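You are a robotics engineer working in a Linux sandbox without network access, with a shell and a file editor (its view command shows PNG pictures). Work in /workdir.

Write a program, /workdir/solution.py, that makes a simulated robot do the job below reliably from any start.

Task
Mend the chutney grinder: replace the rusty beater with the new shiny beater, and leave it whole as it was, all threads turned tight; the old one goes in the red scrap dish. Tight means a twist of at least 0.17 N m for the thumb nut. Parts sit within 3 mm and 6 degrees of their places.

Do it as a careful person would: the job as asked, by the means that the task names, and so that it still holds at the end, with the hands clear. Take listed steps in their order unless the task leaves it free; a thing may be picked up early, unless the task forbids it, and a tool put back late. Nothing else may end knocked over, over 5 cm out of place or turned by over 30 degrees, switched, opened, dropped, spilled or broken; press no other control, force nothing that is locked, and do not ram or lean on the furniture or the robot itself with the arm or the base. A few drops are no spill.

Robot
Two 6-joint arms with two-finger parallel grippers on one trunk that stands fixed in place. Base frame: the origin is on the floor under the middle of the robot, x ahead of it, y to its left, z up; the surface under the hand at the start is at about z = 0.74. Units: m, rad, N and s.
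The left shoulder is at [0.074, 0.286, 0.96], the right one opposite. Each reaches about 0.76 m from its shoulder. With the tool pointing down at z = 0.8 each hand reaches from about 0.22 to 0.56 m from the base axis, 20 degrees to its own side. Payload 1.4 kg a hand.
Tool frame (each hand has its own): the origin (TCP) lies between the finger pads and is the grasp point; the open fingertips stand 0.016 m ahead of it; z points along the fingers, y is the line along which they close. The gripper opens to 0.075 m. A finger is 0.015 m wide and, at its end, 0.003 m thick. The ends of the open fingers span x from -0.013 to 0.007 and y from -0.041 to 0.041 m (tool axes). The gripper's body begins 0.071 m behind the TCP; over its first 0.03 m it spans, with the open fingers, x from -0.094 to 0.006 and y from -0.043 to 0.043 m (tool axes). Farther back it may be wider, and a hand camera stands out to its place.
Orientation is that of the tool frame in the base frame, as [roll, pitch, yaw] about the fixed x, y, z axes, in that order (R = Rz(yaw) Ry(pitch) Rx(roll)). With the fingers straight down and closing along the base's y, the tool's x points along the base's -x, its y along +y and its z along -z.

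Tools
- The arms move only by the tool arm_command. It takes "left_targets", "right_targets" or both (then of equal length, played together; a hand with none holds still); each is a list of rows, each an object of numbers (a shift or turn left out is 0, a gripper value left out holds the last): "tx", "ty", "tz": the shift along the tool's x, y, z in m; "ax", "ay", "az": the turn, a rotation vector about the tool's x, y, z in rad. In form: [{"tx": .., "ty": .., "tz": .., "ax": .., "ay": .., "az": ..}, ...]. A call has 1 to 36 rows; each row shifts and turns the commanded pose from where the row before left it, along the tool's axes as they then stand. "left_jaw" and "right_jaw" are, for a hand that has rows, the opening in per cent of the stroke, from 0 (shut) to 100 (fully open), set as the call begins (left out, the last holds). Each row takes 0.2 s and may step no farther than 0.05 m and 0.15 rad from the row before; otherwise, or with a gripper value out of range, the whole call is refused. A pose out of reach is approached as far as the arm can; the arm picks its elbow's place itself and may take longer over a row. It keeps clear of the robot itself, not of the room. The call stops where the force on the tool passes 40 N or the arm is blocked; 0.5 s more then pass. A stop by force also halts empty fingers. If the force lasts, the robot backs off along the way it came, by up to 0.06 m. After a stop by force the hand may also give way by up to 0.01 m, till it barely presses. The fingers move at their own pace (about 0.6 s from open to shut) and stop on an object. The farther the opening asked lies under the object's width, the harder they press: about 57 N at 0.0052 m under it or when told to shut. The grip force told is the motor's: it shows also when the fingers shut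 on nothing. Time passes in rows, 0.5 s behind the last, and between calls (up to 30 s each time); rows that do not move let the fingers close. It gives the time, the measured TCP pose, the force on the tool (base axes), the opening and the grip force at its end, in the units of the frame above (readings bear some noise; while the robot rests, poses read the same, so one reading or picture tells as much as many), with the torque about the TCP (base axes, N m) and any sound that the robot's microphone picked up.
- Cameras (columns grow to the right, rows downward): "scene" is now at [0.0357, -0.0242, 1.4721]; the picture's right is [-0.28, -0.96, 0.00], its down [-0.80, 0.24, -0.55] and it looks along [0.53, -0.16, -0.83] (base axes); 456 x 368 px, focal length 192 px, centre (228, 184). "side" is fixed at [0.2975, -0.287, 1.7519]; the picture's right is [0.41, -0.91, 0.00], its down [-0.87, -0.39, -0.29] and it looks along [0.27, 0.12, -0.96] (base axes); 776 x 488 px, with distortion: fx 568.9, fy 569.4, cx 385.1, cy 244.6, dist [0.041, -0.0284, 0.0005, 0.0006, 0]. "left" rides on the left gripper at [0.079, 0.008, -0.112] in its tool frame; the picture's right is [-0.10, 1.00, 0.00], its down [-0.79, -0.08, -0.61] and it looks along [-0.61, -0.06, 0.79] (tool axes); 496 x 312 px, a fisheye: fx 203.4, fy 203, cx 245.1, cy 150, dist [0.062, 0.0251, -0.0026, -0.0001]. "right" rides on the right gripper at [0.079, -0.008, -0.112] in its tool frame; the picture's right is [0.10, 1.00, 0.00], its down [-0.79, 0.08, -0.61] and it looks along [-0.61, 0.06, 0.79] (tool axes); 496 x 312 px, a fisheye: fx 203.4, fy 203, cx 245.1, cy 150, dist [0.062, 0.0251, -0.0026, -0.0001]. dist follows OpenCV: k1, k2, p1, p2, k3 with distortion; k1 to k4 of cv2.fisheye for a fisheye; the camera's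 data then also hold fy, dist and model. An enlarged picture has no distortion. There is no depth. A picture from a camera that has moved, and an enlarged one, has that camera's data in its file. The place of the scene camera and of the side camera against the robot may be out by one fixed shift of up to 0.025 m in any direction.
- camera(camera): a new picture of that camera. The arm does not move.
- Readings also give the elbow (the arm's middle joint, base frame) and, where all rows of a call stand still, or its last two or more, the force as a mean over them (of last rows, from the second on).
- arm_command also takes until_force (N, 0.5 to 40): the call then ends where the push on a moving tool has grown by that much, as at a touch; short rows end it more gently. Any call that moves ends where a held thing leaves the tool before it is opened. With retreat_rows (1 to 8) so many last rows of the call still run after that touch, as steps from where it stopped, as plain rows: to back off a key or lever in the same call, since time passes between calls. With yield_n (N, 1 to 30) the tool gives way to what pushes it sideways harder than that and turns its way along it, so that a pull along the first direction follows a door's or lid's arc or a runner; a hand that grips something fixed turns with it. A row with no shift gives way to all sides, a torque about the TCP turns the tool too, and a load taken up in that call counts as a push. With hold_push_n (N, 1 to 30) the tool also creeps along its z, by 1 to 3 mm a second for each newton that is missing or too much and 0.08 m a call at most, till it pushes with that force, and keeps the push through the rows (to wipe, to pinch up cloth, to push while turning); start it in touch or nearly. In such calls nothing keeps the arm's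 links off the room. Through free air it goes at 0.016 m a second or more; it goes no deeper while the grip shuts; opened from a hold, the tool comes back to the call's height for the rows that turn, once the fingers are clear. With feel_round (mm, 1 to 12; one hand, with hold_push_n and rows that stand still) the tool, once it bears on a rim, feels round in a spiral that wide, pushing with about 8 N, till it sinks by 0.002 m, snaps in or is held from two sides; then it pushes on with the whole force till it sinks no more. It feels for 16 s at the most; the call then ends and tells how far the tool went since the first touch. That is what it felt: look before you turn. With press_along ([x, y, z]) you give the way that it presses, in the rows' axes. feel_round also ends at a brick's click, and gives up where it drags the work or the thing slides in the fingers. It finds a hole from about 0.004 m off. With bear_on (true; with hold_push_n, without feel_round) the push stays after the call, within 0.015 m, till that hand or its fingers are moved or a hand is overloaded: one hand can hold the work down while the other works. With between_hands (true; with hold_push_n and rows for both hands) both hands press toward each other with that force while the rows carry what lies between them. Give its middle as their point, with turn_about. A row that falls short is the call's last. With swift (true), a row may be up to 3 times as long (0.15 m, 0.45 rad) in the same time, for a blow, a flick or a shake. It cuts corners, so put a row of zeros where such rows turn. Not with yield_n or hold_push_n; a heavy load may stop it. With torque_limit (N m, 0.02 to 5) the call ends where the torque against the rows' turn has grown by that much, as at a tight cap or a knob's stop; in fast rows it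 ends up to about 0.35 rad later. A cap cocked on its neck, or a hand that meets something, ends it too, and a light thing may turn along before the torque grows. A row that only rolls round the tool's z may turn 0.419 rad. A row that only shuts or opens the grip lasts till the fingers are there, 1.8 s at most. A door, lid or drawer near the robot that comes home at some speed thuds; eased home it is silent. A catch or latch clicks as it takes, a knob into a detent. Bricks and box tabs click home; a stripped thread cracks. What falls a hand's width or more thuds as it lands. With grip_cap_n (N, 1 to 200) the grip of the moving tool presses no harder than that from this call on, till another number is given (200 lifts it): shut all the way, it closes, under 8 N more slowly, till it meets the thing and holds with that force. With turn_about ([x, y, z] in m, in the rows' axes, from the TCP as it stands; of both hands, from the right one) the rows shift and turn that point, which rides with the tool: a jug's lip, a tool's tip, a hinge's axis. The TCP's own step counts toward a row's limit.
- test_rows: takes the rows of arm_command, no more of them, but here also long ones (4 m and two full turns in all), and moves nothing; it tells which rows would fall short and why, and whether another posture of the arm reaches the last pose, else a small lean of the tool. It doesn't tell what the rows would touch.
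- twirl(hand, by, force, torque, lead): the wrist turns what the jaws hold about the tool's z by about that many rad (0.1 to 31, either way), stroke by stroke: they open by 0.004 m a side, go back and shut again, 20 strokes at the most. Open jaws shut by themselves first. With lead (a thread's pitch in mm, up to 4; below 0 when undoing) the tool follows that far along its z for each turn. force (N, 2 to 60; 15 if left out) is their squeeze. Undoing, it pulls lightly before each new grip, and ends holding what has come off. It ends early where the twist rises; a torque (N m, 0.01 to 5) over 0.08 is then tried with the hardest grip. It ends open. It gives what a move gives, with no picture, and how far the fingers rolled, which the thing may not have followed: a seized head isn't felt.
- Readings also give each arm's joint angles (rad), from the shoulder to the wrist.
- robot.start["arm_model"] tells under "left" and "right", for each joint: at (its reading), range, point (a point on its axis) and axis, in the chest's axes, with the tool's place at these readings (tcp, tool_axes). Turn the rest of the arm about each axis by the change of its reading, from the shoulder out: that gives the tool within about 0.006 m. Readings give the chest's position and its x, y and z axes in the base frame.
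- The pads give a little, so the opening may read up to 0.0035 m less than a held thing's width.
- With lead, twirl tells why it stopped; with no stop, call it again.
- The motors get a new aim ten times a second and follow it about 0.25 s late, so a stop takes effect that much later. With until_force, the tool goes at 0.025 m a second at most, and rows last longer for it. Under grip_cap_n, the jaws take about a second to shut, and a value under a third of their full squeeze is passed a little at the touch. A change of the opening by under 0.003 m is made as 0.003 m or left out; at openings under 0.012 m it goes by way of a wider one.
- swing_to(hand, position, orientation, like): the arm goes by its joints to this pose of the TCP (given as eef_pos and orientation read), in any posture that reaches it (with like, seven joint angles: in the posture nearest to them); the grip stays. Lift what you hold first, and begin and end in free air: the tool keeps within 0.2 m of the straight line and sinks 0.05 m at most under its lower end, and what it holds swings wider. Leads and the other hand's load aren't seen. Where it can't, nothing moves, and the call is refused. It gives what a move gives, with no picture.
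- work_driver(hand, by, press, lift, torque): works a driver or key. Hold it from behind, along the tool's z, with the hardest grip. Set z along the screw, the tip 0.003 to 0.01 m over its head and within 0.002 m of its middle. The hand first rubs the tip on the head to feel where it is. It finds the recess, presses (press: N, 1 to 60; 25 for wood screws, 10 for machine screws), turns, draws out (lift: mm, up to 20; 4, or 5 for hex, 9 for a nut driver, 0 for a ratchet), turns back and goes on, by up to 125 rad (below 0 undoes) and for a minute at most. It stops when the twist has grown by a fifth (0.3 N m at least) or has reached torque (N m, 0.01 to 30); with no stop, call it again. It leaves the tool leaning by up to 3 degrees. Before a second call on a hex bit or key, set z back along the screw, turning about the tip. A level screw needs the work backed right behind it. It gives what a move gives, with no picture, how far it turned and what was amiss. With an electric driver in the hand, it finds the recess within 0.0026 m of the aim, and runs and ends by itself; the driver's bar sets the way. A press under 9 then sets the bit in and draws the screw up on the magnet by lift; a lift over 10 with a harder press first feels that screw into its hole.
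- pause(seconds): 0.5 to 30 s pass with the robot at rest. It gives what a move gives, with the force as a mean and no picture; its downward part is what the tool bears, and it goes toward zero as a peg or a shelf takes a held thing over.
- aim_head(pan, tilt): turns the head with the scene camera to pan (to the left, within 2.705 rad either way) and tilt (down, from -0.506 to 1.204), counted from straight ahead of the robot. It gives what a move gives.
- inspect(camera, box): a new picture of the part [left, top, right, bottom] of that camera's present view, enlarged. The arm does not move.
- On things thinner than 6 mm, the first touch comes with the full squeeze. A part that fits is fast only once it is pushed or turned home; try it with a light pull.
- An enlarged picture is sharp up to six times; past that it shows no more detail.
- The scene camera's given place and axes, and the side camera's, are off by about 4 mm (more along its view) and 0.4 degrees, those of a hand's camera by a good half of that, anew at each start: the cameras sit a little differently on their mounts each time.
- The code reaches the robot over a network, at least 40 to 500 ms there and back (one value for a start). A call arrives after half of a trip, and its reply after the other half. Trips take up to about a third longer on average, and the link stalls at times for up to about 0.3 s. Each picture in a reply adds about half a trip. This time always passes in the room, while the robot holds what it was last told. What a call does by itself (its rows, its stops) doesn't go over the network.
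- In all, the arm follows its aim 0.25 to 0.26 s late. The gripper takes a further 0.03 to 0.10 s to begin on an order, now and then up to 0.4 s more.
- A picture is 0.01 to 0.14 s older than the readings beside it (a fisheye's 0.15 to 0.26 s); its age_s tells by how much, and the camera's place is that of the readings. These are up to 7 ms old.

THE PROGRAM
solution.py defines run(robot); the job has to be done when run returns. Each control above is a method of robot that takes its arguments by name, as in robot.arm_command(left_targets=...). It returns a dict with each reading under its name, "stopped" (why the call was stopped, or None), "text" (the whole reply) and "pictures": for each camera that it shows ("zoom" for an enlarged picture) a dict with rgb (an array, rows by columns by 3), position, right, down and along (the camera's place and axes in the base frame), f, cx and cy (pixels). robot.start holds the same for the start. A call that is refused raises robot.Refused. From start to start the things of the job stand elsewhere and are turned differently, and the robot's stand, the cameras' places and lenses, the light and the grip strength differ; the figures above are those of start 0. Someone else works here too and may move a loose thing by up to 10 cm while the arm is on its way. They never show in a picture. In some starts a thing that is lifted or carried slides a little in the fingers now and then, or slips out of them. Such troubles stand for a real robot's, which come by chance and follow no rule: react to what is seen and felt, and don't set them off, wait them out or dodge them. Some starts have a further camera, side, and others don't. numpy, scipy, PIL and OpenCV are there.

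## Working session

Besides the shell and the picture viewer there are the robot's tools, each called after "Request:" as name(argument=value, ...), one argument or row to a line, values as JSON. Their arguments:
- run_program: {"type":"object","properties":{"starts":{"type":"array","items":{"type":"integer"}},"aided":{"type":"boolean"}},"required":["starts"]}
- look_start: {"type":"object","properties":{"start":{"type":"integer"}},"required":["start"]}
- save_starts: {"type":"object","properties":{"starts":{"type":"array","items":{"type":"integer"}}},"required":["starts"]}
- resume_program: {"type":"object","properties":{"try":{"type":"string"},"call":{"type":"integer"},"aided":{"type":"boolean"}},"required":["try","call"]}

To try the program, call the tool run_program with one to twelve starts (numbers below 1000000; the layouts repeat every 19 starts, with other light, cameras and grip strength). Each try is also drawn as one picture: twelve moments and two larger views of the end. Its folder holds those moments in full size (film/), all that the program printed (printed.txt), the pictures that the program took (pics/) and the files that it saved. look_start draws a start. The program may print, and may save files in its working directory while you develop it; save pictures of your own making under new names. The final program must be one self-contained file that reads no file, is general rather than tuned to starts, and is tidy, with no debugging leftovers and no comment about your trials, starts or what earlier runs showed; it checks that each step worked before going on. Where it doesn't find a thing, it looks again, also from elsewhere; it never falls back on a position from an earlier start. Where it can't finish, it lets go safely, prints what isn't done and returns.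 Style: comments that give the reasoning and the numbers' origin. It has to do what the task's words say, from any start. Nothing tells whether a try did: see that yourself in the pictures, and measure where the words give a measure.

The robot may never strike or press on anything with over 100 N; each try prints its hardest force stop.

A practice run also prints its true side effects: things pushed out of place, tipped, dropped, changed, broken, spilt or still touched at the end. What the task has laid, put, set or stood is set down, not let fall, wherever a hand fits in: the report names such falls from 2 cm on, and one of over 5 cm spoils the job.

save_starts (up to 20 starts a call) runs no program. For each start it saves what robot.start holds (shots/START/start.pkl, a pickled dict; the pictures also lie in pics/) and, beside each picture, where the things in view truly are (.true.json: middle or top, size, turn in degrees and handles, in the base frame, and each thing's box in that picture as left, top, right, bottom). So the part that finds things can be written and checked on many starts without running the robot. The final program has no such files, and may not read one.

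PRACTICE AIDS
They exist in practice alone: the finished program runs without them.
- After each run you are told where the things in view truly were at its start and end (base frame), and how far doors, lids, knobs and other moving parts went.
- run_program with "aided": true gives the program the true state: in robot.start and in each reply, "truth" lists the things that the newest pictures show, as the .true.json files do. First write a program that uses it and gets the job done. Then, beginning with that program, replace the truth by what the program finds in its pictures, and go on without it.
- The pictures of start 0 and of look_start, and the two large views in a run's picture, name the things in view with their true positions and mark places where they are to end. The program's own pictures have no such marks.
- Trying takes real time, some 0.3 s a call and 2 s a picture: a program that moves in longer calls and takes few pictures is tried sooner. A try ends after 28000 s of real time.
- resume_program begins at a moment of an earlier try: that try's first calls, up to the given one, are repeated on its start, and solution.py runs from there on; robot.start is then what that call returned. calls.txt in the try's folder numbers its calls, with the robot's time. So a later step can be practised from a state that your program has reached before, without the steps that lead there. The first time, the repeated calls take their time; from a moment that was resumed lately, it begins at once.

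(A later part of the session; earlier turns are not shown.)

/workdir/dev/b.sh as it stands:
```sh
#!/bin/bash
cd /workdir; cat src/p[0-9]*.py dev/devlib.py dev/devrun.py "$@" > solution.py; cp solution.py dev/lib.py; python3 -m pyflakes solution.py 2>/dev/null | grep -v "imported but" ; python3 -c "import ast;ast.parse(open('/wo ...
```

```bash
cd /workdir; sed -n 60,184p src/p1_geom.py; cat src/p2_calib.py
```

```text
HANGING = np.diag([-1.0, 1.0, -1.0])


def down(yaw, lean=0.0):
    """Fingers down, the hand's camera looking along `yaw`; `lean` swings the fingertips that way."""
    return rot_z(yaw) @ rot_y(-lean) @ HANGING


def yaw_of(R):
    """The yaw of down() that has the same closing line as R."""
    return np.arctan2(-R[0, 1], R[1, 1])


# Link lengths and joint ranges are those of robot.start["arm_model"], with the joints set straight.
UPPER_ARM, FOREARM, WRIST = 0.264, np.array([0.245, 0.0, 0.06]), np.array([0.0, 0.0, -0.074])
WRIST_TO_TCP = np.array([0.0439, 0.0, 0.1663])
JOINT_LOW = np.array([-2.58, -1.53, 0.035, -1.536, 0.035, -2.059])
JOINT_HIGH = np.array([3.01, 2.059, 3.05, 1.536, 3.10, 2.059])


def shoulder(hand):
    return np.array([0.06, 0.3 * SIDE[hand], 0.96])


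def forward(hand, q):
    """Tool pose at the six joint angles q."""
    s = SIDE[hand]
    R = rot_z(-s * q[0])
    p = shoulder(hand) + 0.02 * R[:, 0]
    R = R @ rot_y(q[1])
    p = p + UPPER_ARM * R[:, 2]
    R = R @ rot_y(q[2] - np.pi / 2)
    p = p + R @ FOREARM
    R = R @ rot_y(q[3] - np.pi / 2)
    p = p + R @ WRIST
    R = R @ rot_x(s * (q[4] - np.pi / 2)) @ rot_z(s * q[5]) @ HANGING
    return p + R @ WRIST_TO_TCP, R


def inverse(hand, p, R):
    """Joint angles (elbow up) for a tool pose, or None if the arm is too short."""
    s = SIDE[hand]
    wrist = p - R @ WRIST_TO_TCP - shoulder(hand)
    swing = np.arctan2(wrist[1], wrist[0])
    M = rot_z(-swing) @ R @ HANGING
    pitch = np.arctan2(M[0, 2], M[2, 2])
    side = -np.arcsin(np.clip(M[1, 2], -1, 1))
    roll = np.arctan2(M[1, 0], M[1, 1])
    end = rot_z(-swing) @ wrist - [0.02, 0, 0] - rot_y(pitch) @ WRIST
    span = np.hypot(end[0], end[2])
    cosine = (UPPER_ARM ** 2 + span ** 2 - FOREARM @ FOREARM) / (2 * UPPER_ARM * span)
    if abs(cosine) > 1:
        return None
    upper = np.arctan2(end[0], end[2]) - np.arccos(cosine)
    fore = end - UPPER_ARM * np.array([np.sin(upper), 0, np.cos(upper)])
    fore = np.arctan2(FOREARM[2], FOREARM[0]) - np.arctan2(fore[2], fore[0])
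    return np.array([-s * swing, upper, fore - upper + np.pi / 2, pitch - fore + np.pi / 2,
                     np.pi / 2 + s * side, s * roll])


# ---------------------------------------------------------------- pictures

class View:
    """A picture with its lens and its camera's pose (the columns of R: right, down, along)."""

    def __init__(self, picture):
        self.rgb = np.ascontiguousarray(picture["rgb"])
        self.f = np.array([picture["f"], picture.get("fy", picture["f"])], float)
        self.c = np.array([picture["cx"], picture["cy"]], float)
        self.k = np.array(picture["dist"], float) if picture.get("model") == "fisheye" else None
        u, _, v = np.linalg.svd(np.array([picture[a] for a in ("right", "down", "along")], float).T)
        self.p, self.R = np.array(picture["position"], float), u @ v
        self.size = np.array(self.rgb.shape[1::-1])
        self.fields = {}    # edge fields, by their blur

    def project(self, points):
        """Picture coordinates, counted from the corner of the first pixel."""
        x = (np.asarray(points, float) - self.p) @ self.R
        if self.k is None:
            return self.c + self.f * x[..., :2] / np.maximum(x[..., 2:], 1e-6)
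        r = np.maximum(np.hypot(x[..., 0], x[..., 1]), 1e-9)
        angle = np.minimum(np.arctan2(r, x[..., 2]), 1.6)
        angle = angle * np.polyval([*self.k[::-1], 1], angle ** 2)
        return self.c + self.f * x[..., :2] * (angle / r)[..., None]

    def bearings(self, pixels):
        """Unit rays in the camera's own axes."""
        x = (np.asarray(pixels, float) - self.c) / self.f
        r = np.maximum(np.hypot(x[..., 0], x[..., 1]), 1e-9)
        if self.k is None:
            angle = np.arctan(r)
        else:
            angle = r.copy()
            for _ in range(8):
                slope = np.polyval([*(self.k * [3, 5, 7, 9])[::-1], 1], angle ** 2)
                angle = angle - (angle * np.polyval([*self.k[::-1], 1], angle ** 2) - r) / slope
        return np.concatenate([x * (np.sin(angle) / r)[..., None], np.cos(angle)[..., None]], -1)

    def on_level(self, pixels, z):
        """Where the rays through these pixels meet the level z."""
        rays = self.bearings(pixels) @ self.R.T
        return self.p + rays * ((z - self.p[2]) / rays[..., 2])[..., None]

    def shows(self, points, pixels):
        """Which of the points, projected to these pixels, are in the picture and not behind the hand."""
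        sight = points - self.p
        shown = np.all((pixels > 3) & (pixels < self.size - 3), axis=-1)
        shown &= sight @ self.R[:, 2] > 0.45 * np.linalg.norm(sight, axis=-1)     # the fisheye's circle
        p, R = self.tool
        for solid in self.covers:
            shown[shown] = ~blocked((self.p - p) @ R, (points[shown] - p) @ R, solid)
        return shown

    def sample(self, image, pixels):
        """Values of an image of this view's size at picture coordinates (any array shape)."""
        flat = (pixels.reshape(-1, 2) - 0.5).astype(np.float32)
        padded = np.zeros((len(flat) // 1000 * 1000 + 1000, 2), np.float32)     # remap wants short rows
        padded[:len(flat)] = flat
        values = cv2.remap(image, padded.reshape(-1, 1000, 2), None, cv2.INTER_LINEAR,
                           borderMode=cv2.BORDER_REPLICATE)
        return values.reshape(len(padded), -1)[:len(flat)].reshape(pixels.shape[:-1] + image.shape[2:])


# ---------------------------------------------------------------- the arm's own errors

class ArmErrors:
    """What lies between the motors' readings and the true hand.

    The readings are out by a constant angle at each joint, which tilts the hand by several
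    degrees, and the camera sits a little off its stated mount. Both show in how the room moves
    through the hand's pictures, so they are fitted to corner points seen from a dozen poses.
    """

    def __init__(self, hand, tool, view):
        self.hand = hand
        p, R = tool
        self.mount = (R.T @ (view.p - p), R.T @ view.R)
        self.x = np.zeros(12)       # six joint offsets, the camera's shift, the camera's turn
        self.tilt, self.shift = np.eye(3), np.zeros(3)      # bring the arm's frame onto the base frame

    def joints_of(self, view):
        R = view.R @ self.mount[1].T
        return inverse(self.hand, view.p - R @ self.mount[0], R)

    def camera_in_tool(self, x=None):
        x = self.x if x is None else x
        return self.mount[0] + x[6:9], turn(x[9:12]) @ self.mount[1]

    def camera(self, q, x):
        p, R = self.tool(q, x)
        place, axes = self.camera_in_tool(x)
        return p + R @ place, R @ axes

    def tool(self, q, x=None):
        p, R = forward(self.hand, q + (self.x if x is None else x)[:6])
        return self.tilt @ p + self.shift, self.tilt @ R

    def joints_for(self, p, R):
        q = inverse(self.hand, (p - self.shift) @ self.tilt, self.tilt.T @ R)
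        return None if q is None else q - self.x[:6]

    def level(self, point, normal):
        """Turns and lifts the frame so that the plane through the point becomes the table."""
        righting = turn(np.cross(normal, UP))
        self.tilt, self.shift = righting @ self.tilt, righting @ (self.shift - point) + at_height(point, TABLE_Z)

    def place(self, view):
        """Puts a view of this hand's camera where the camera truly was."""
        if not hasattr(view, "q"):
            view.q = self.joints_of(view)
        view.p, view.R = self.camera(view.q, self.x)
        view.tool = self.tool(view.q)
        return view

    # Expected sizes: the first joint's offset only turns the whole frame and is left alone; the
    # camera's mount is good to about 2.5 mm and 0.25 degrees; the gears' play is near 0.12 degrees.
    SPREAD = np.array([1e-5, 0.015, 0.015, 0.1, 0.1, 0.1] + [0.0025] * 3 + [0.004] * 3)
    PLAY = 0.002

    def fit(self, views):
        """Fits the errors; returns the number of sightings that agree with the fit."""
        self.x, self.tilt, self.shift = np.zeros(12), np.eye(3), np.zeros(3)
        for view in views:
            self.place(view)
        points = [corner_points(view) for view in views]
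        pairs = match_points(points)
        if len(pairs) < 200:
            return 0
        rays = np.concatenate([view.bearings(p[0]) for view, p in zip(views, points)])
        owner = np.concatenate([np.full(len(p[0]), i) for i, p in enumerate(points)])
        pairs = pairs[self._fit_pairs(views, rays, owner, pairs)]
        used, track = link_tracks(pairs, owner)
        if len(used) < 200:
            return 0
        agreeing = self._adjust(views, rays[used], owner[used], track)
        # The errors are smallest at the fingertips in the middle of the work space, so the fitted
        # frame is moved to agree with the readings there.
        q = inverse(self.hand, np.array([0.38, 0.15 * SIDE[self.hand], 0.87]), down(-0.4 * SIDE[self.hand]))
        self.shift = forward(self.hand, q)[0] - forward(self.hand, q + self.x[:6])[0]
        for view in views:
            self.place(view)
        return agreeing

    def _fit_pairs(self, views, rays, owner, pairs):
        """First fit: two rays to one point lie in one plane with the line between the cameras."""
        i, j = owner[pairs[:, 0]], owner[pairs[:, 1]]

        def misfit(offsets):
            poses = [self.camera(view.q, np.r_[0, offsets, np.zeros(6)]) for view in views]
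            places, axes = np.array([p for p, _ in poses]), np.array([R for _, R in poses])
            d = np.einsum("nij,nj->ni", axes[owner], rays)
            line = places[j] - places[i]
            line /= np.linalg.norm(line, axis=1, keepdims=True) + 1e-9
            return np.einsum("ni,ni->n", np.cross(d[pairs[:, 0]], d[pairs[:, 1]]), line)

        offsets = np.zeros(5)
        for scale in (0.04, 0.012, 0.004):
            offsets = least_squares(lambda o: np.r_[misfit(o), 0.02 * o / self.SPREAD[1:6]], offsets,
                                    loss="cauchy", f_scale=scale, x_scale=0.01, max_nfev=15).x
        self.x = np.r_[0, offsets, np.zeros(6)]
        return np.abs(misfit(offsets)) < 0.012

    def _adjust(self, views, rays, owner, track):
        """Bundle adjustment of the errors, each picture's play and the points (Gauss-Newton)."""
        n, m = len(views), track.max() + 1
        spread = np.r_[self.SPREAD, np.full(6 * n, self.PLAY)]
        x = np.r_[self.x, np.zeros(6 * n)]
        points = None
        for scale in (0.01, 0.007, 0.005, 0.003, 0.002, 0.002, 0.0015, 0.0015, 0.0015, 0.0015):
            places, axes, slopes = np.zeros((n, 3)), np.zeros((n, 3, 3)), np.zeros((n, 6, len(x)))
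            for i, view in enumerate(views):
                q = view.q + x[12 + 6 * i:18 + 6 * i]
                places[i], axes[i] = self.camera(q, x[:12])
                for k in range(12):
                    p, R = self.camera(q, x[:12] + 1e-6 * np.eye(12)[k])
                    slopes[i, :, k] = np.r_[turn_of(R @ axes[i].T), p - places[i]] / 1e-6
                slopes[i, :, 12 + 6 * i:18 + 6 * i] = slopes[i, :, :6]
            d = np.einsum("nij,nj->ni", axes[owner], rays)
            if points is None:
                across = np.eye(3) - d[:, :, None] * d[:, None, :]
                sums = sum_by(track, np.einsum("nij,nj->ni", across, places[owner]), m)
                points = np.linalg.solve(sum_by(track, across, m) + 1e-9 * np.eye(3), sums[..., None])[..., 0]
            sight = points[track] - places[owner]
            length = np.linalg.norm(sight, axis=1)
            sight /= length[:, None]
            error = np.linalg.norm(sight - d, axis=1)
            weight = 1 / np.sqrt(1 + (error / scale) ** 2) / 0.0015 * (error < 6 * scale) * (length > 0.1)
            by_point = (np.eye(3) - sight[:, :, None] * sight[:, None, :]) / length[:, None, None]
            by_pose = np.concatenate([np.cross(d[:, None, :], -np.eye(3)), -by_point], 2)
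            by_x = by_pose @ slopes[owner] * weight[:, None, None]
            by_point *= weight[:, None, None]
            misfit = (sight - d) * weight[:, None]
            # The points are eliminated first (Schur complement), which leaves a small dense system.
            to_point = by_point.transpose(0, 2, 1)
            inverse_pp = np.linalg.inv(sum_by(track, to_point @ by_point, m) + 4 * np.eye(3))
            mixed = sum_by(track, to_point @ by_x, m)
            pull = sum_by(track, np.einsum("nij,nj->ni", to_point, misfit), m)
            flat, reduced = by_x.reshape(-1, len(x)), (inverse_pp @ mixed).reshape(-1, len(x))
            normal = flat.T @ flat - mixed.reshape(-1, len(x)).T @ reduced + np.diag(spread ** -2.0)
            step = -np.linalg.solve(normal, flat.T @ misfit.ravel() - reduced.T @ pull.ravel() + x / spread ** 2)
            x += step
            points -= np.einsum("nij,nj->ni", inverse_pp, pull + mixed @ step)
        self.x = x[:12]
        self.debug = dict(play=x[12:].reshape(n, 6), sd=np.sqrt(np.diag(np.linalg.inv(normal)))[:12], err=np.median(error), cnt=np.bincount(owner[error < 0.004], minlength=n), points=points)  # DEV
        return int((error < 0.004).sum())


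def sum_by(index, values, count):
    total = np.zeros((count,) + values.shape[1:])
    np.add.at(total, index, values)
    return total


def corner_points(view):
    grey = cv2.cvtColor(view.rgb, cv2.COLOR_RGB2GRAY)
    grey = np.clip(grey * (170 / max(np.percentile(grey, 90), 20)), 0, 255).astype(np.uint8)
    grey = cv2.resize(grey, None, fx=1.5, fy=1.5, interpolation=cv2.INTER_CUBIC)
    sift = cv2.SIFT_create(1500, contrastThreshold=0.015, enable_precise_upscale=True)
    keys, looks = sift.detectAndCompute(grey, None)
    if looks is None:
        return np.zeros((0, 2)), np.zeros((0, 128), np.float32)
    small = np.array([k.size < 14 for k in keys])       # large blobs are placed too vaguely
    pixels = (np.array([k.pt for k in keys]) + 0.5) / 1.5
    return pixels[small], np.sqrt(looks / (looks.sum(1, keepdims=True) + 1e-6))[small]


def match_points(points):
    """Pairs of point numbers (counted through all pictures) that look alike and like no other."""
    first = np.cumsum([0] + [len(p[0]) for p in points])
    pairs = [np.zeros((0, 2), int)]
    for i, (pixels_i, looks_i) in enumerate(points):
        for j, (pixels_j, looks_j) in enumerate(points[:i]):
            if min(len(pixels_i), len(pixels_j)) < 10:
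                continue
            likeness = looks_i @ looks_j.T
            a = np.arange(len(likeness))
            b = likeness.argmax(1)
            good = likeness.argmax(0)[b] == a
            best = likeness[a, b]
            likeness[a, b] = 0
            good &= 1 - best < 0.6 * (1 - likeness.max(1))
            good &= np.linalg.norm(pixels_i - pixels_j[b], axis=1) > 3      # the gripper rides along
            pairs.append(np.stack([first[i] + a[good], first[j] + b[good]], 1))
    return np.concatenate(pairs)


def link_tracks(pairs, owner):
    """Chains pairs into tracks of three or more sightings, at most one from each picture."""
    label = np.arange(len(owner))
    while np.any(label[pairs[:, 0]] != label[pairs[:, 1]]):
        low = label[pairs].min(1)
        np.minimum.at(label, pairs[:, 0], low)
        np.minimum.at(label, pairs[:, 1], low)
    size = np.bincount(label, minlength=len(owner))
    pictures = np.bincount(np.unique(np.stack([label, owner], 1), axis=0)[:, 0], minlength=len(owner))
    used = np.nonzero((size[label] >= 3) & (size[label] == pictures[label]))[0]
    return used, np.unique(label[used], return_inverse=True)[1]
```

```bash
cd /workdir && cat src/p4_sight.py; cat /tmp/lid.py; python3 /tmp/lid.py runs/043_* runs/045_* runs/046_* 2>&1 | cut -c1-160 | head -60
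```

```text
# ---------------------------------------------------------------- finding things by their edges

def blocked(eye, points, solid):
    """Whether a convex solid (rows of normal and offset, normal . x <= offset) hides each point."""
    start = solid[:, 3] - solid[:, :3] @ eye
    closing = (points - eye) @ solid[:, :3].T
    share = start / np.where(np.abs(closing) < 1e-12, 1e-12, closing)
    enters = np.where(closing < 0, share, 0).max(-1)
    leaves = np.where(closing >= 0, share, 1).min(-1)
    return enters < leaves


def gripper_solids(opening):
    """The gripper's body and fingers in the tool's axes, about 1 mm larger than they are.

    A finger is a wedge, straight on the camera's side and flaring at 45 degrees on the far side;
    it thickens slowly at first, then fast.
    """
    gap = opening / 2
    solids = [[[0, 0, 1, -0.065], [1, 0, 0, 0.01], [-1, 0, 0, 0.07], [0, 1, 0, 0.048], [0, -1, 0, 0.048]]]
    for s in (1, -1):
        wedge = [[0, 0, 1, 0.0165], [1, 0, 0, 0.0065], [-1, 0, 1, 0.021], [0, -s, 0, 0.0003 - gap]]
        solids += [wedge + [[0, s, 0.2, gap + 0.0072]], wedge + [[0, s, 0.52, gap + 0.004], [0, s, 0, gap + 0.027]]]
    return [np.array(solid) for solid in solids]


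def edge_field(image, blur):
    """Edges as complex numbers of twice their normal's angle, about 1 on a clean edge of any contrast."""
    image = cv2.GaussianBlur(np.log(image + 25.0, dtype=np.float32), (0, 0), blur)
    slope = (cv2.Sobel(image, -1, 1, 0, scale=0.125) + 1j * cv2.Sobel(image, -1, 0, 1, scale=0.125)) * blur
    energy = (np.abs(slope) ** 2).sum(-1)
    # Dividing by the energy round about keeps each edge's peak and plays down busy reflections;
    # 0.015 is about the slope that the cameras' grain makes.
    return (slope ** 2).sum(-1) / (0.5 * energy + cv2.GaussianBlur(energy, (0, 0), 2.5 * blur) + 0.015 ** 2)


class Sheet:
    """A level piece of the room, as pictures look when they are laid flat on it (rows y, columns x)."""

    def __init__(self, low, high, step):
        self.step = step
        self.x, self.y = (np.arange(a, b + step / 2, step) for a, b in zip(low[:2], high[:2]))

    def points(self, z):
        return np.stack(np.broadcast_arrays(self.x[None, :], self.y[:, None], z), -1)

    def lay(self, view, z):
        """The picture on the level z, and where it shows that level."""
        points = self.points(z)
        pixels = view.project(points)
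        shown = view.shows(points, pixels)
        distance = np.linalg.norm(points[shown] - view.p, axis=-1).mean() if shown.any() else 1.0
        blur = max(0.35 * self.step * view.f[0] / distance, 0.4)
        return view.sample(cv2.GaussianBlur(view.rgb.astype(np.float32), (0, 0), blur), pixels), shown

    def edges(self, views, z):
        """The views' mean edge field on the level z; near views count most."""
        total, weights = 0, 0
        for view in views:
            image, shown = self.lay(view, z)
            sharpness = (view.f[0] * self.step / np.linalg.norm(self.points(z) - view.p, axis=-1)) ** 2
            weight = ndimage.binary_erosion(shown, iterations=2) * np.minimum(sharpness, 2)
            total, weights = total + weight * edge_field(image, 1.0), weights + weight
        return (total / (weights + 0.15 * np.max(weights) + 1e-6)).astype(np.complex64)


class Shape:
    """A thing's edges in its own axes (z up from its foot), and the solids that hide them."""

    def __init__(self, spacing, yaws=1, period=2 * np.pi):
        self.spacing = spacing                          # between edge points
        self.yaws = np.arange(yaws) * period / yaws     # the turns that a search tries
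        self.points, self.tangents, self.on_top = np.zeros((0, 3)), np.zeros((0, 3)), np.zeros(0, bool)
        self.walls, self.solids = [], []

    def path(self, corners, on_top=True):
        """An edge through these corners; on_top marks those seen from every side."""
        corners = np.array(corners, float)
        length = np.r_[0, np.cumsum(np.linalg.norm(np.diff(corners, axis=0), axis=1))]
        count = max(int(length[-1] / self.spacing), 2)
        at = (np.arange(count) + 0.5) * length[-1] / count
        points, ahead = (np.stack([np.interp(s, length, c) for c in corners.T], 1) for s in (at, at + 1e-6))
        self.points = np.r_[self.points, points]
        self.tangents = np.r_[self.tangents, (ahead - points) / 1e-6]
        self.on_top = np.r_[self.on_top, np.full(count, on_top)]
        return self

    def ring(self, radius, z, on_top=True):
        return self.path([radius * heading(a) + z * UP for a in np.linspace(0, 2 * np.pi, 121)], on_top)

    def cylinder(self, radius, low, high):
        """An upright wall: it has two outlines, and hides what is behind it."""
        self.walls.append((radius, low, high))
        sides = [[*heading(a), 0.96 * radius] for a in np.arange(16) * np.pi / 8]
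        self.solids.append(np.array(sides + [[0, 0, 1, high - 0.0003], [0, 0, -1, -low - 0.0003]]))
        return self

    def block(self, low, high):
        self.solids.append(np.c_[np.r_[np.eye(3), -np.eye(3)], np.r_[high, np.negative(low)] - 0.0003])
        return self

    def seen_from(self, eye):
        points, tangents = [self.points], [self.tangents]
        for radius, low, high in self.walls:
            if np.hypot(*eye[:2]) > 1.5 * radius:
                heights = np.arange(low + self.spacing / 2, high, self.spacing)[:, None] * UP
                for s in (1, -1):
                    side = np.arctan2(eye[1], eye[0]) + s * np.arccos(radius / np.hypot(*eye[:2]))
                    points.append(radius * heading(side) + heights)
                    tangents.append(UP + 0 * heights)
        points, tangents = np.concatenate(points), np.concatenate(tangents)
        seen = np.ones(len(points), bool)
        for solid in self.solids:
            seen &= ~blocked(eye, points, solid)
        return points[seen], tangents[seen]


class Sighting:
    """Where a thing is (its foot p and its axes R), with the edge strength found at each point in view."""

    def __init__(self, p, R, strengths=()):
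        self.p, self.R = np.array(p, float), R
        self.fit = np.sum(strengths) / (len(strengths) + 10)        # 0 to about 1
        # Rivals are ranked by what they explain beyond chance (0.3 a point, in a busy patch);
        # by the mean, a pose would gain from turning its faint edges out of sight.
        self.evidence = np.sum(strengths) - 0.3 * len(strengths)

    @property
    def yaw(self):
        return np.arctan2(self.R[1, 0] - self.R[0, 1], self.R[0, 0] + self.R[1, 1])

    @property
    def tilt(self):
        return np.arccos(np.clip(self.R[2, 2], -1, 1))


def strongest(sightings):
    return max(sightings, key=lambda sighting: sighting.evidence)


def edge_profiles(shape, view, p, R, nudge, reach):
    """Across each visible edge point: offsets, the edge strength there, and how the offset grows
    with the pose and with a nudge of the picture (in rad). Offsets count in widths of the blur."""
    points, tangents = shape.seen_from((view.p - p) @ R)
    arms, tangents = points @ R.T, tangents @ R.T
    pixels = view.project(p + arms)
    shown = view.shows(p + arms, pixels)
    arms, tangents, pixels = arms[shown], tangents[shown], pixels[shown]
    by_shift = np.stack([view.project(p + arms + 1e-5 * axis) - pixels for axis in np.eye(3)], -1) / 1e-5
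    normal = np.einsum("nij,nj->ni", by_shift, tangents) @ [[0, 1], [-1, 0]]
    normal /= np.linalg.norm(normal, axis=1, keepdims=True) + 1e-9
    slope = np.einsum("ni,nij->nj", normal, by_shift)
    scale = view.f[0] / np.linalg.norm(p - view.p)
    blur = float(np.clip(np.round(0.3 * shape.spacing * scale) * 0.4, 0.8, 2.0))
    if blur not in view.fields:
        field = edge_field(view.rgb, blur)
        view.fields[blur] = np.stack([field.real, field.imag], -1).astype(np.float32)
    offsets = np.linspace(-1, 1, 41) * (reach * scale + 3 * blur)
    across = (pixels + nudge * view.f)[:, None] + offsets[:, None] * normal[:, None]
    strength = np.maximum((view.sample(view.fields[blur], across) @ [1, 1j] * (normal @ [1, -1j])[:, None] ** 2).real, 0)
    return offsets / blur + 0 * strength, strength, np.c_[slope, np.cross(arms, slope)] / blur, normal * view.f / blur


def refine(shape, views, start, spread, reach):
    """Pulls a sighting onto the edges in the views.

    spread tells how far it may be off (x, y, z, then the three turns); reach is how far round each
    edge point the search goes. Each point is drawn to the edges near it, over a narrowing range.
    The gears' play leaves each picture out by about 0.003 rad, so each may shift by itself too.
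    """
    spread = np.r_[spread, np.full(2 * len(views), 0.003 if len(views) > 1 else 1e-6)]
    p, R, x = start.p, start.R, np.zeros(len(spread))
    for share in (1.0, 0.5, 0.2, 0.0):
        parts = [edge_profiles(shape, view, p, R, x[6 + 2 * i:8 + 2 * i], share * reach) for i, view in enumerate(views)]
        offsets, strength, by_pose, by_nudge = zip(*parts)
        offsets, strength = np.concatenate(offsets), np.concatenate(strength)
        slopes = np.c_[np.concatenate(by_pose), block_diag(*by_nudge)]
        if len(slopes) < 15:
            return Sighting(start.p, start.R)
        step = np.zeros(len(x))
        for narrow in (0.5, 0.5, 0.35, 0.35, 0.25, 0.25):
            width = np.maximum(narrow * offsets[:, -1], 1.0)
            pull = strength ** 3 * np.exp(-0.5 * ((offsets - (slopes @ step)[:, None]) / width[:, None]) ** 2)
            target = (pull * offsets).sum(1) / (pull.sum(1) + 1e-9)
            # Neighbouring points err alike, so each counts for less than its own width would say.
            weight = 0.3 * pull.max(1) / (pull.max(1) + 0.1) / width ** 2
            normal = slopes.T @ (weight[:, None] * slopes) + np.diag(spread ** -2.0)
            step = np.linalg.solve(normal, slopes.T @ (weight * target) - x / spread ** 2)
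        x += step
        p, R = start.p + x[:3], turn(x[3:6]) @ start.R
    near = np.abs(offsets - (slopes @ step)[:, None]) < 0.6
    found = Sighting(p, R, (strength * near).max(1))
    found.nudges = x[6:].reshape(-1, 2)  # DEV
    return found


def best_yaw(shape, views, p):
    """The yaw at which an upright thing at p fits best."""
    def evidence(yaw):
        strength = np.concatenate([edge_profiles(shape, view, p, rot_z(yaw), np.zeros(2), 0)[1] for view in views])
        return Sighting(p, rot_z(yaw), strength[:, 12:29].max(1)).evidence
    return max(shape.yaws, key=evidence)


def search(shape, views, sheet, z, count):
    """The places on the sheet where an upright thing with its foot on the level z fits, the best first."""
    yaws, points, tangents = shape.yaws, shape.points[shape.on_top], shape.tangents[shape.on_top]
    levels = np.rint(points[:, 2] / (1.5 * sheet.step))
    half = int(np.hypot(points[:, 0], points[:, 1]).max() / sheet.step) + 1
    scores = np.zeros((len(yaws), len(sheet.y), len(sheet.x)), np.float32)
    for level in np.unique(levels):
        here = levels == level
        edges = sheet.edges(views, z + points[here, 2].mean())
        for score, yaw in zip(scores, yaws):
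            cells = np.rint((points[here] @ rot_z(yaw).T)[:, 1::-1] / sheet.step).astype(int) + half
            pattern = np.zeros((2 * half + 1, 2 * half + 1), np.complex64)
            np.add.at(pattern, tuple(cells.T), -(tangents[here] @ rot_z(yaw).T @ [1, 1j, 0]) ** 2)
            for part in (np.real, np.imag):
                score += cv2.filter2D(np.ascontiguousarray(part(edges)), -1, np.ascontiguousarray(part(pattern)),
                                      borderType=cv2.BORDER_CONSTANT)
    peaks = np.argwhere(scores == ndimage.maximum_filter(scores, (3, 5, 5), mode=("wrap", "nearest", "nearest")))
    peaks = peaks[np.argsort(-scores[tuple(peaks.T)])[:count]]
    return [Sighting([sheet.x[j], sheet.y[i], z], rot_z(yaws[k])) for k, i, j in peaks]


import sys,glob,re,numpy as np
def vec(s): return np.array(s.split(),float)
for d in sorted(sum((glob.glob('/workdir/runs/%s*'%r) for r in sys.argv[1:]),[])):
    L=open(d+'/out.txt').read().split('\n')
    try: a=[i for i,l in enumerate(L) if l.startswith('STEP 12')][0]
    except IndexError: continue
    idx=[i for i in range(a,len(L)) if re.match(r'S r v\d+ lid\*',L[i])]
    for i in idx:
        j=next(k for k in range(i,len(L)) if ' n14 ' in L[k])
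        out=[]
        for k in range(j-2,j+6):
            m=re.search(r'n(\d+) .*?\[([^\]]*)\] e \[([^\]]*)\] \[([^\]]*)\] F \[([^\]]*)\] T \[([^\]]*)\]',L[k])
            if not m: break
            e,F,T=vec(m[3]),vec(m[5]),vec(m[6]); s=np.array([-.72,-.69,0]); t=np.array([-.69,.72,0])
            if k<=j: out.append('e(%.1f %.1f %.1f) F%.0f/%.0f'%(e@s,e@t,e[2],F@s,F[2]))
            else: out.append('z%.1f F%.0f r(%.0f %.0f)'%(e[2],F[2],*(np.array([-T[1],T[0],0])/max(F[2],3)*1e3@np.c_[s,t])))
            if 'snap' in L[k]: out.append('SNAP');break
            if k==j: out.append('|')
        print(d[-11:-8]+d[-2:],' '.join(out)[:215])
```

```bash
cd /workdir && python3 /tmp/lid.py 043 045 046 2>&1 | grep -v SNAP | cut -c1-215; python3 /tmp/lid.py 043 045 046 | grep -c SNAP; cat dev/s.sh; cat dev/odd.py; cat dev/ends.py; ls dev/stop.txt 2>/dev/null
```

```text
04311 e(0.9 0.3 1.7) F-1/0 e(-3.0 -0.3 -0.1) F-6/-0 e(-2.4 0.2 4.1) F3/6 | z7.2 F11 r(23 -40) z9.1 F16 r(27 -44) z10.0 F18 r(27 -43) z12.5 F21 r(25 -37) z13.4 F26 r(22 -34)
04311 e(1.5 -0.3 0.8) F-0/0 e(-2.7 0.1 -0.3) F-5/-0 e(-0.2 0.2 3.0) F4/4 | z5.8 F9 r(40 -30) z8.1 F18 r(46 -22) z10.5 F20 r(44 -22) z12.0 F23 r(41 -29) z13.1 F25 r(44 -21)
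04530 e(-0.6 -0.8 -0.7) F1/1 e(-3.7 -2.3 -1.6) F-6/-0 e(-2.4 -1.6 4.4) F4/6 | z6.9 F12 r(22 -44) z9.0 F19 r(26 -39) z11.6 F21 r(26 -40) z12.4 F23 r(20 -44) z13.6 F26 r(17 -32)
04646 e(-0.4 -0.9 1.5) F3/-1 e(-3.8 -1.6 -0.1) F-6/-0 e(-2.8 0.1 4.1) F4/4 | z7.0 F9 r(25 -34) z8.9 F17 r(29 -40) z10.9 F20 r(29 -37) z12.4 F22 r(29 -42) z14.0 F24 r(28 -32)
04646 e(1.3 1.5 3.0) F1/2 e(-3.4 0.1 -0.2) F-6/-0 e(-0.3 0.6 3.3) F4/3 | z6.2 F7 r(41 -24) z8.4 F16 r(48 -22) z10.4 F20 r(51 -25) z12.6 F22 r(46 -21) z13.7 F24 r(49 -11)
04647 e(-0.9 0.8 2.3) F1/1 e(-3.0 -0.0 -1.0) F-6/0 e(-2.3 0.5 4.2) F4/4 | z6.9 F9 r(26 -37) z8.8 F17 r(36 -37) z10.4 F19 r(32 -35) z12.5 F22 r(32 -25) z13.5 F24 r(30 -23)
04647 e(-0.4 -1.1 1.9) F-0/1 e(-3.0 -0.4 -0.7) F-5/0 e(-1.3 -0.4 2.7) F4/2 | z5.6 F8 r(45 -26) z7.7 F16 r(34 -37) z9.8 F20 r(39 -28) z12.0 F21 r(38 -28) z13.6 F24 r(44 -22)
04647 e(-0.6 -0.2 3.3) F-0/1 e(-3.4 -0.6 1.4) F-5/-0 e(-2.5 0.5 6.2) F4/5 | z8.7 F11 r(30 -41) z11.2 F15 r(34 -36) z13.3 F20 r(36 -38) z14.5 F23 r(39 -41) z15.5 F26 r(31 -31)
04647 e(0.1 -0.6 1.4) F-0/1 e(-3.0 -0.6 -0.4) F-5/-0 e(-2.5 0.6 4.1) F3/5 | z6.5 F11 r(32 -40) z8.8 F19 r(34 -39) z11.2 F20 r(36 -40) z12.3 F23 r(31 -34) z13.8 F25 r(29 -31)
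Traceback (most recent call last):
  File "/tmp/lid.py", line 9, in <module>
    j=next(k for k in range(i,len(L)) if ' n14 ' in L[k])
StopIteration
30
#!/bin/bash
# s.sh RUN [pattern]: compact log of run(s)
cd /workdir; for d in runs/$1*; do echo "== $d"; grep -E "${2:-^(S|STEP|calib|ERR|jar|twist|DONE|NOTE)}" $d/out.txt | sed 's/fit \[\([0-9.]*\)[^]]*\]/f\1/; s/  */ /g; s/\[ /[/g' | cut -c1-${3:-170}; done
# odd.py RUN : unusual things in the logs: poor fits, slides in the hand, big moves, stops, sounds
import sys,glob,re,numpy as np
for d in sorted(glob.glob('/workdir/runs/%s*'%sys.argv[1])):
    o=[];step=0
    for l in open(d+'/out.txt'):
        if l.startswith('STEP'): step=int(l.split()[1])
        m=re.match(r'S (\w) v(\S+) (.*?) \[.*? t([\d.]+) fit \[([\d.]+).*dguess (\[.*?\])?',l)
        if m and m[2]!='-':
            g=np.array(m[6][1:-1].split(),float) if m[6] else np.zeros(3); f=float(m[5]); held=m[3].endswith('*')
            if f<0.55 or np.linalg.norm(g)>(2.5 if held else 16): o.append('%d:v%s %s f%.2f %s'%(step,m[2],m[3],f,g.round(0).astype(int).tolist()))
        if l.startswith('  . '):
            x=re.search(r"\['(.*)'\]",l)
            if x and not re.fullmatch(r"heard: (a )?(pop|snap).*|.*torque.*",x[1]): o.append('%d:%s'%(step,x[1][:70]))
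        if l.startswith(('NOTE the','ERROR','   refused')) or 'Failed:' in l: o.append('%d:%s'%(step,l.strip()[:90]))
    print(d.split('/')[-1],' | '.join(o))
# ends.py RUN : true yaws of jar, lid, beater at the end and at the start
import sys,glob,pickle,numpy as np
for d in sorted(glob.glob('/workdir/runs/%s*'%sys.argv[1])):
    seq={}
    for f in sorted(glob.glob(d+'/views/*.pkl')):
        v=pickle.load(open(f,'rb'))
        for k,t in v['truth'].items(): seq.setdefault(k,[]).append((v['num'],t.get('yaw')))
    def ch(k):
        o=[]
        for n,y in seq[k]:
            if not o or o[-1][1]!=y: o.append((n,y))
        return ' '.join('%d:%d'%x for x in o)
    print(d[-7:],'jar',ch('chutney jar'),'| lid',ch('chutney jar lid')[-40:],'| new',ch('shiny beater')[-30:])Traceback (most recent call last):
  File "/tmp/lid.py", line 9, in <module>
    j=next(k for k in range(i,len(L)) if ' n14 ' in L[k])
StopIteration
```

```bash
cd /workdir && dev/b.sh dev/hooks.py && tail -22 solution.py
```

```text
    dbg('DONE'); print('done')


def undo_test(job, label):
    hand, bench = job.right, job.bench
    last, first = job.free_yaws
    job.grasp_nut(last + 0.3); hand.held = None
    hand.move(*job.nut_pose(last), jaw=bench.nut.width + 0.014, wait=2)
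    fr = []
    for k in range(1, 5):
        hand.move(*job.nut_pose(last + 0.05 * k), rest=3); fr.append(hand.torque[2])
    job.regrip_nut(last + 0.2, look=False); tq = []
    for k in range(1, 25):
        hand.move(*job.nut_pose(last + 0.2 + 0.025 * k), rest=2); tq.append(hand.torque[2])
    dbg('NOTE undo', label, 'friction', np.round(fr, 2), 'torque', np.round(tq, 2))


def before_step(job, i):
    if i == 5:
        undo_test(job, 'factory'); job.right.let_go(in_jar=True); job.right.rise(0.04)
    if i == 12:
        undo_test(job, 'mine'); job.tighten_nut()
```

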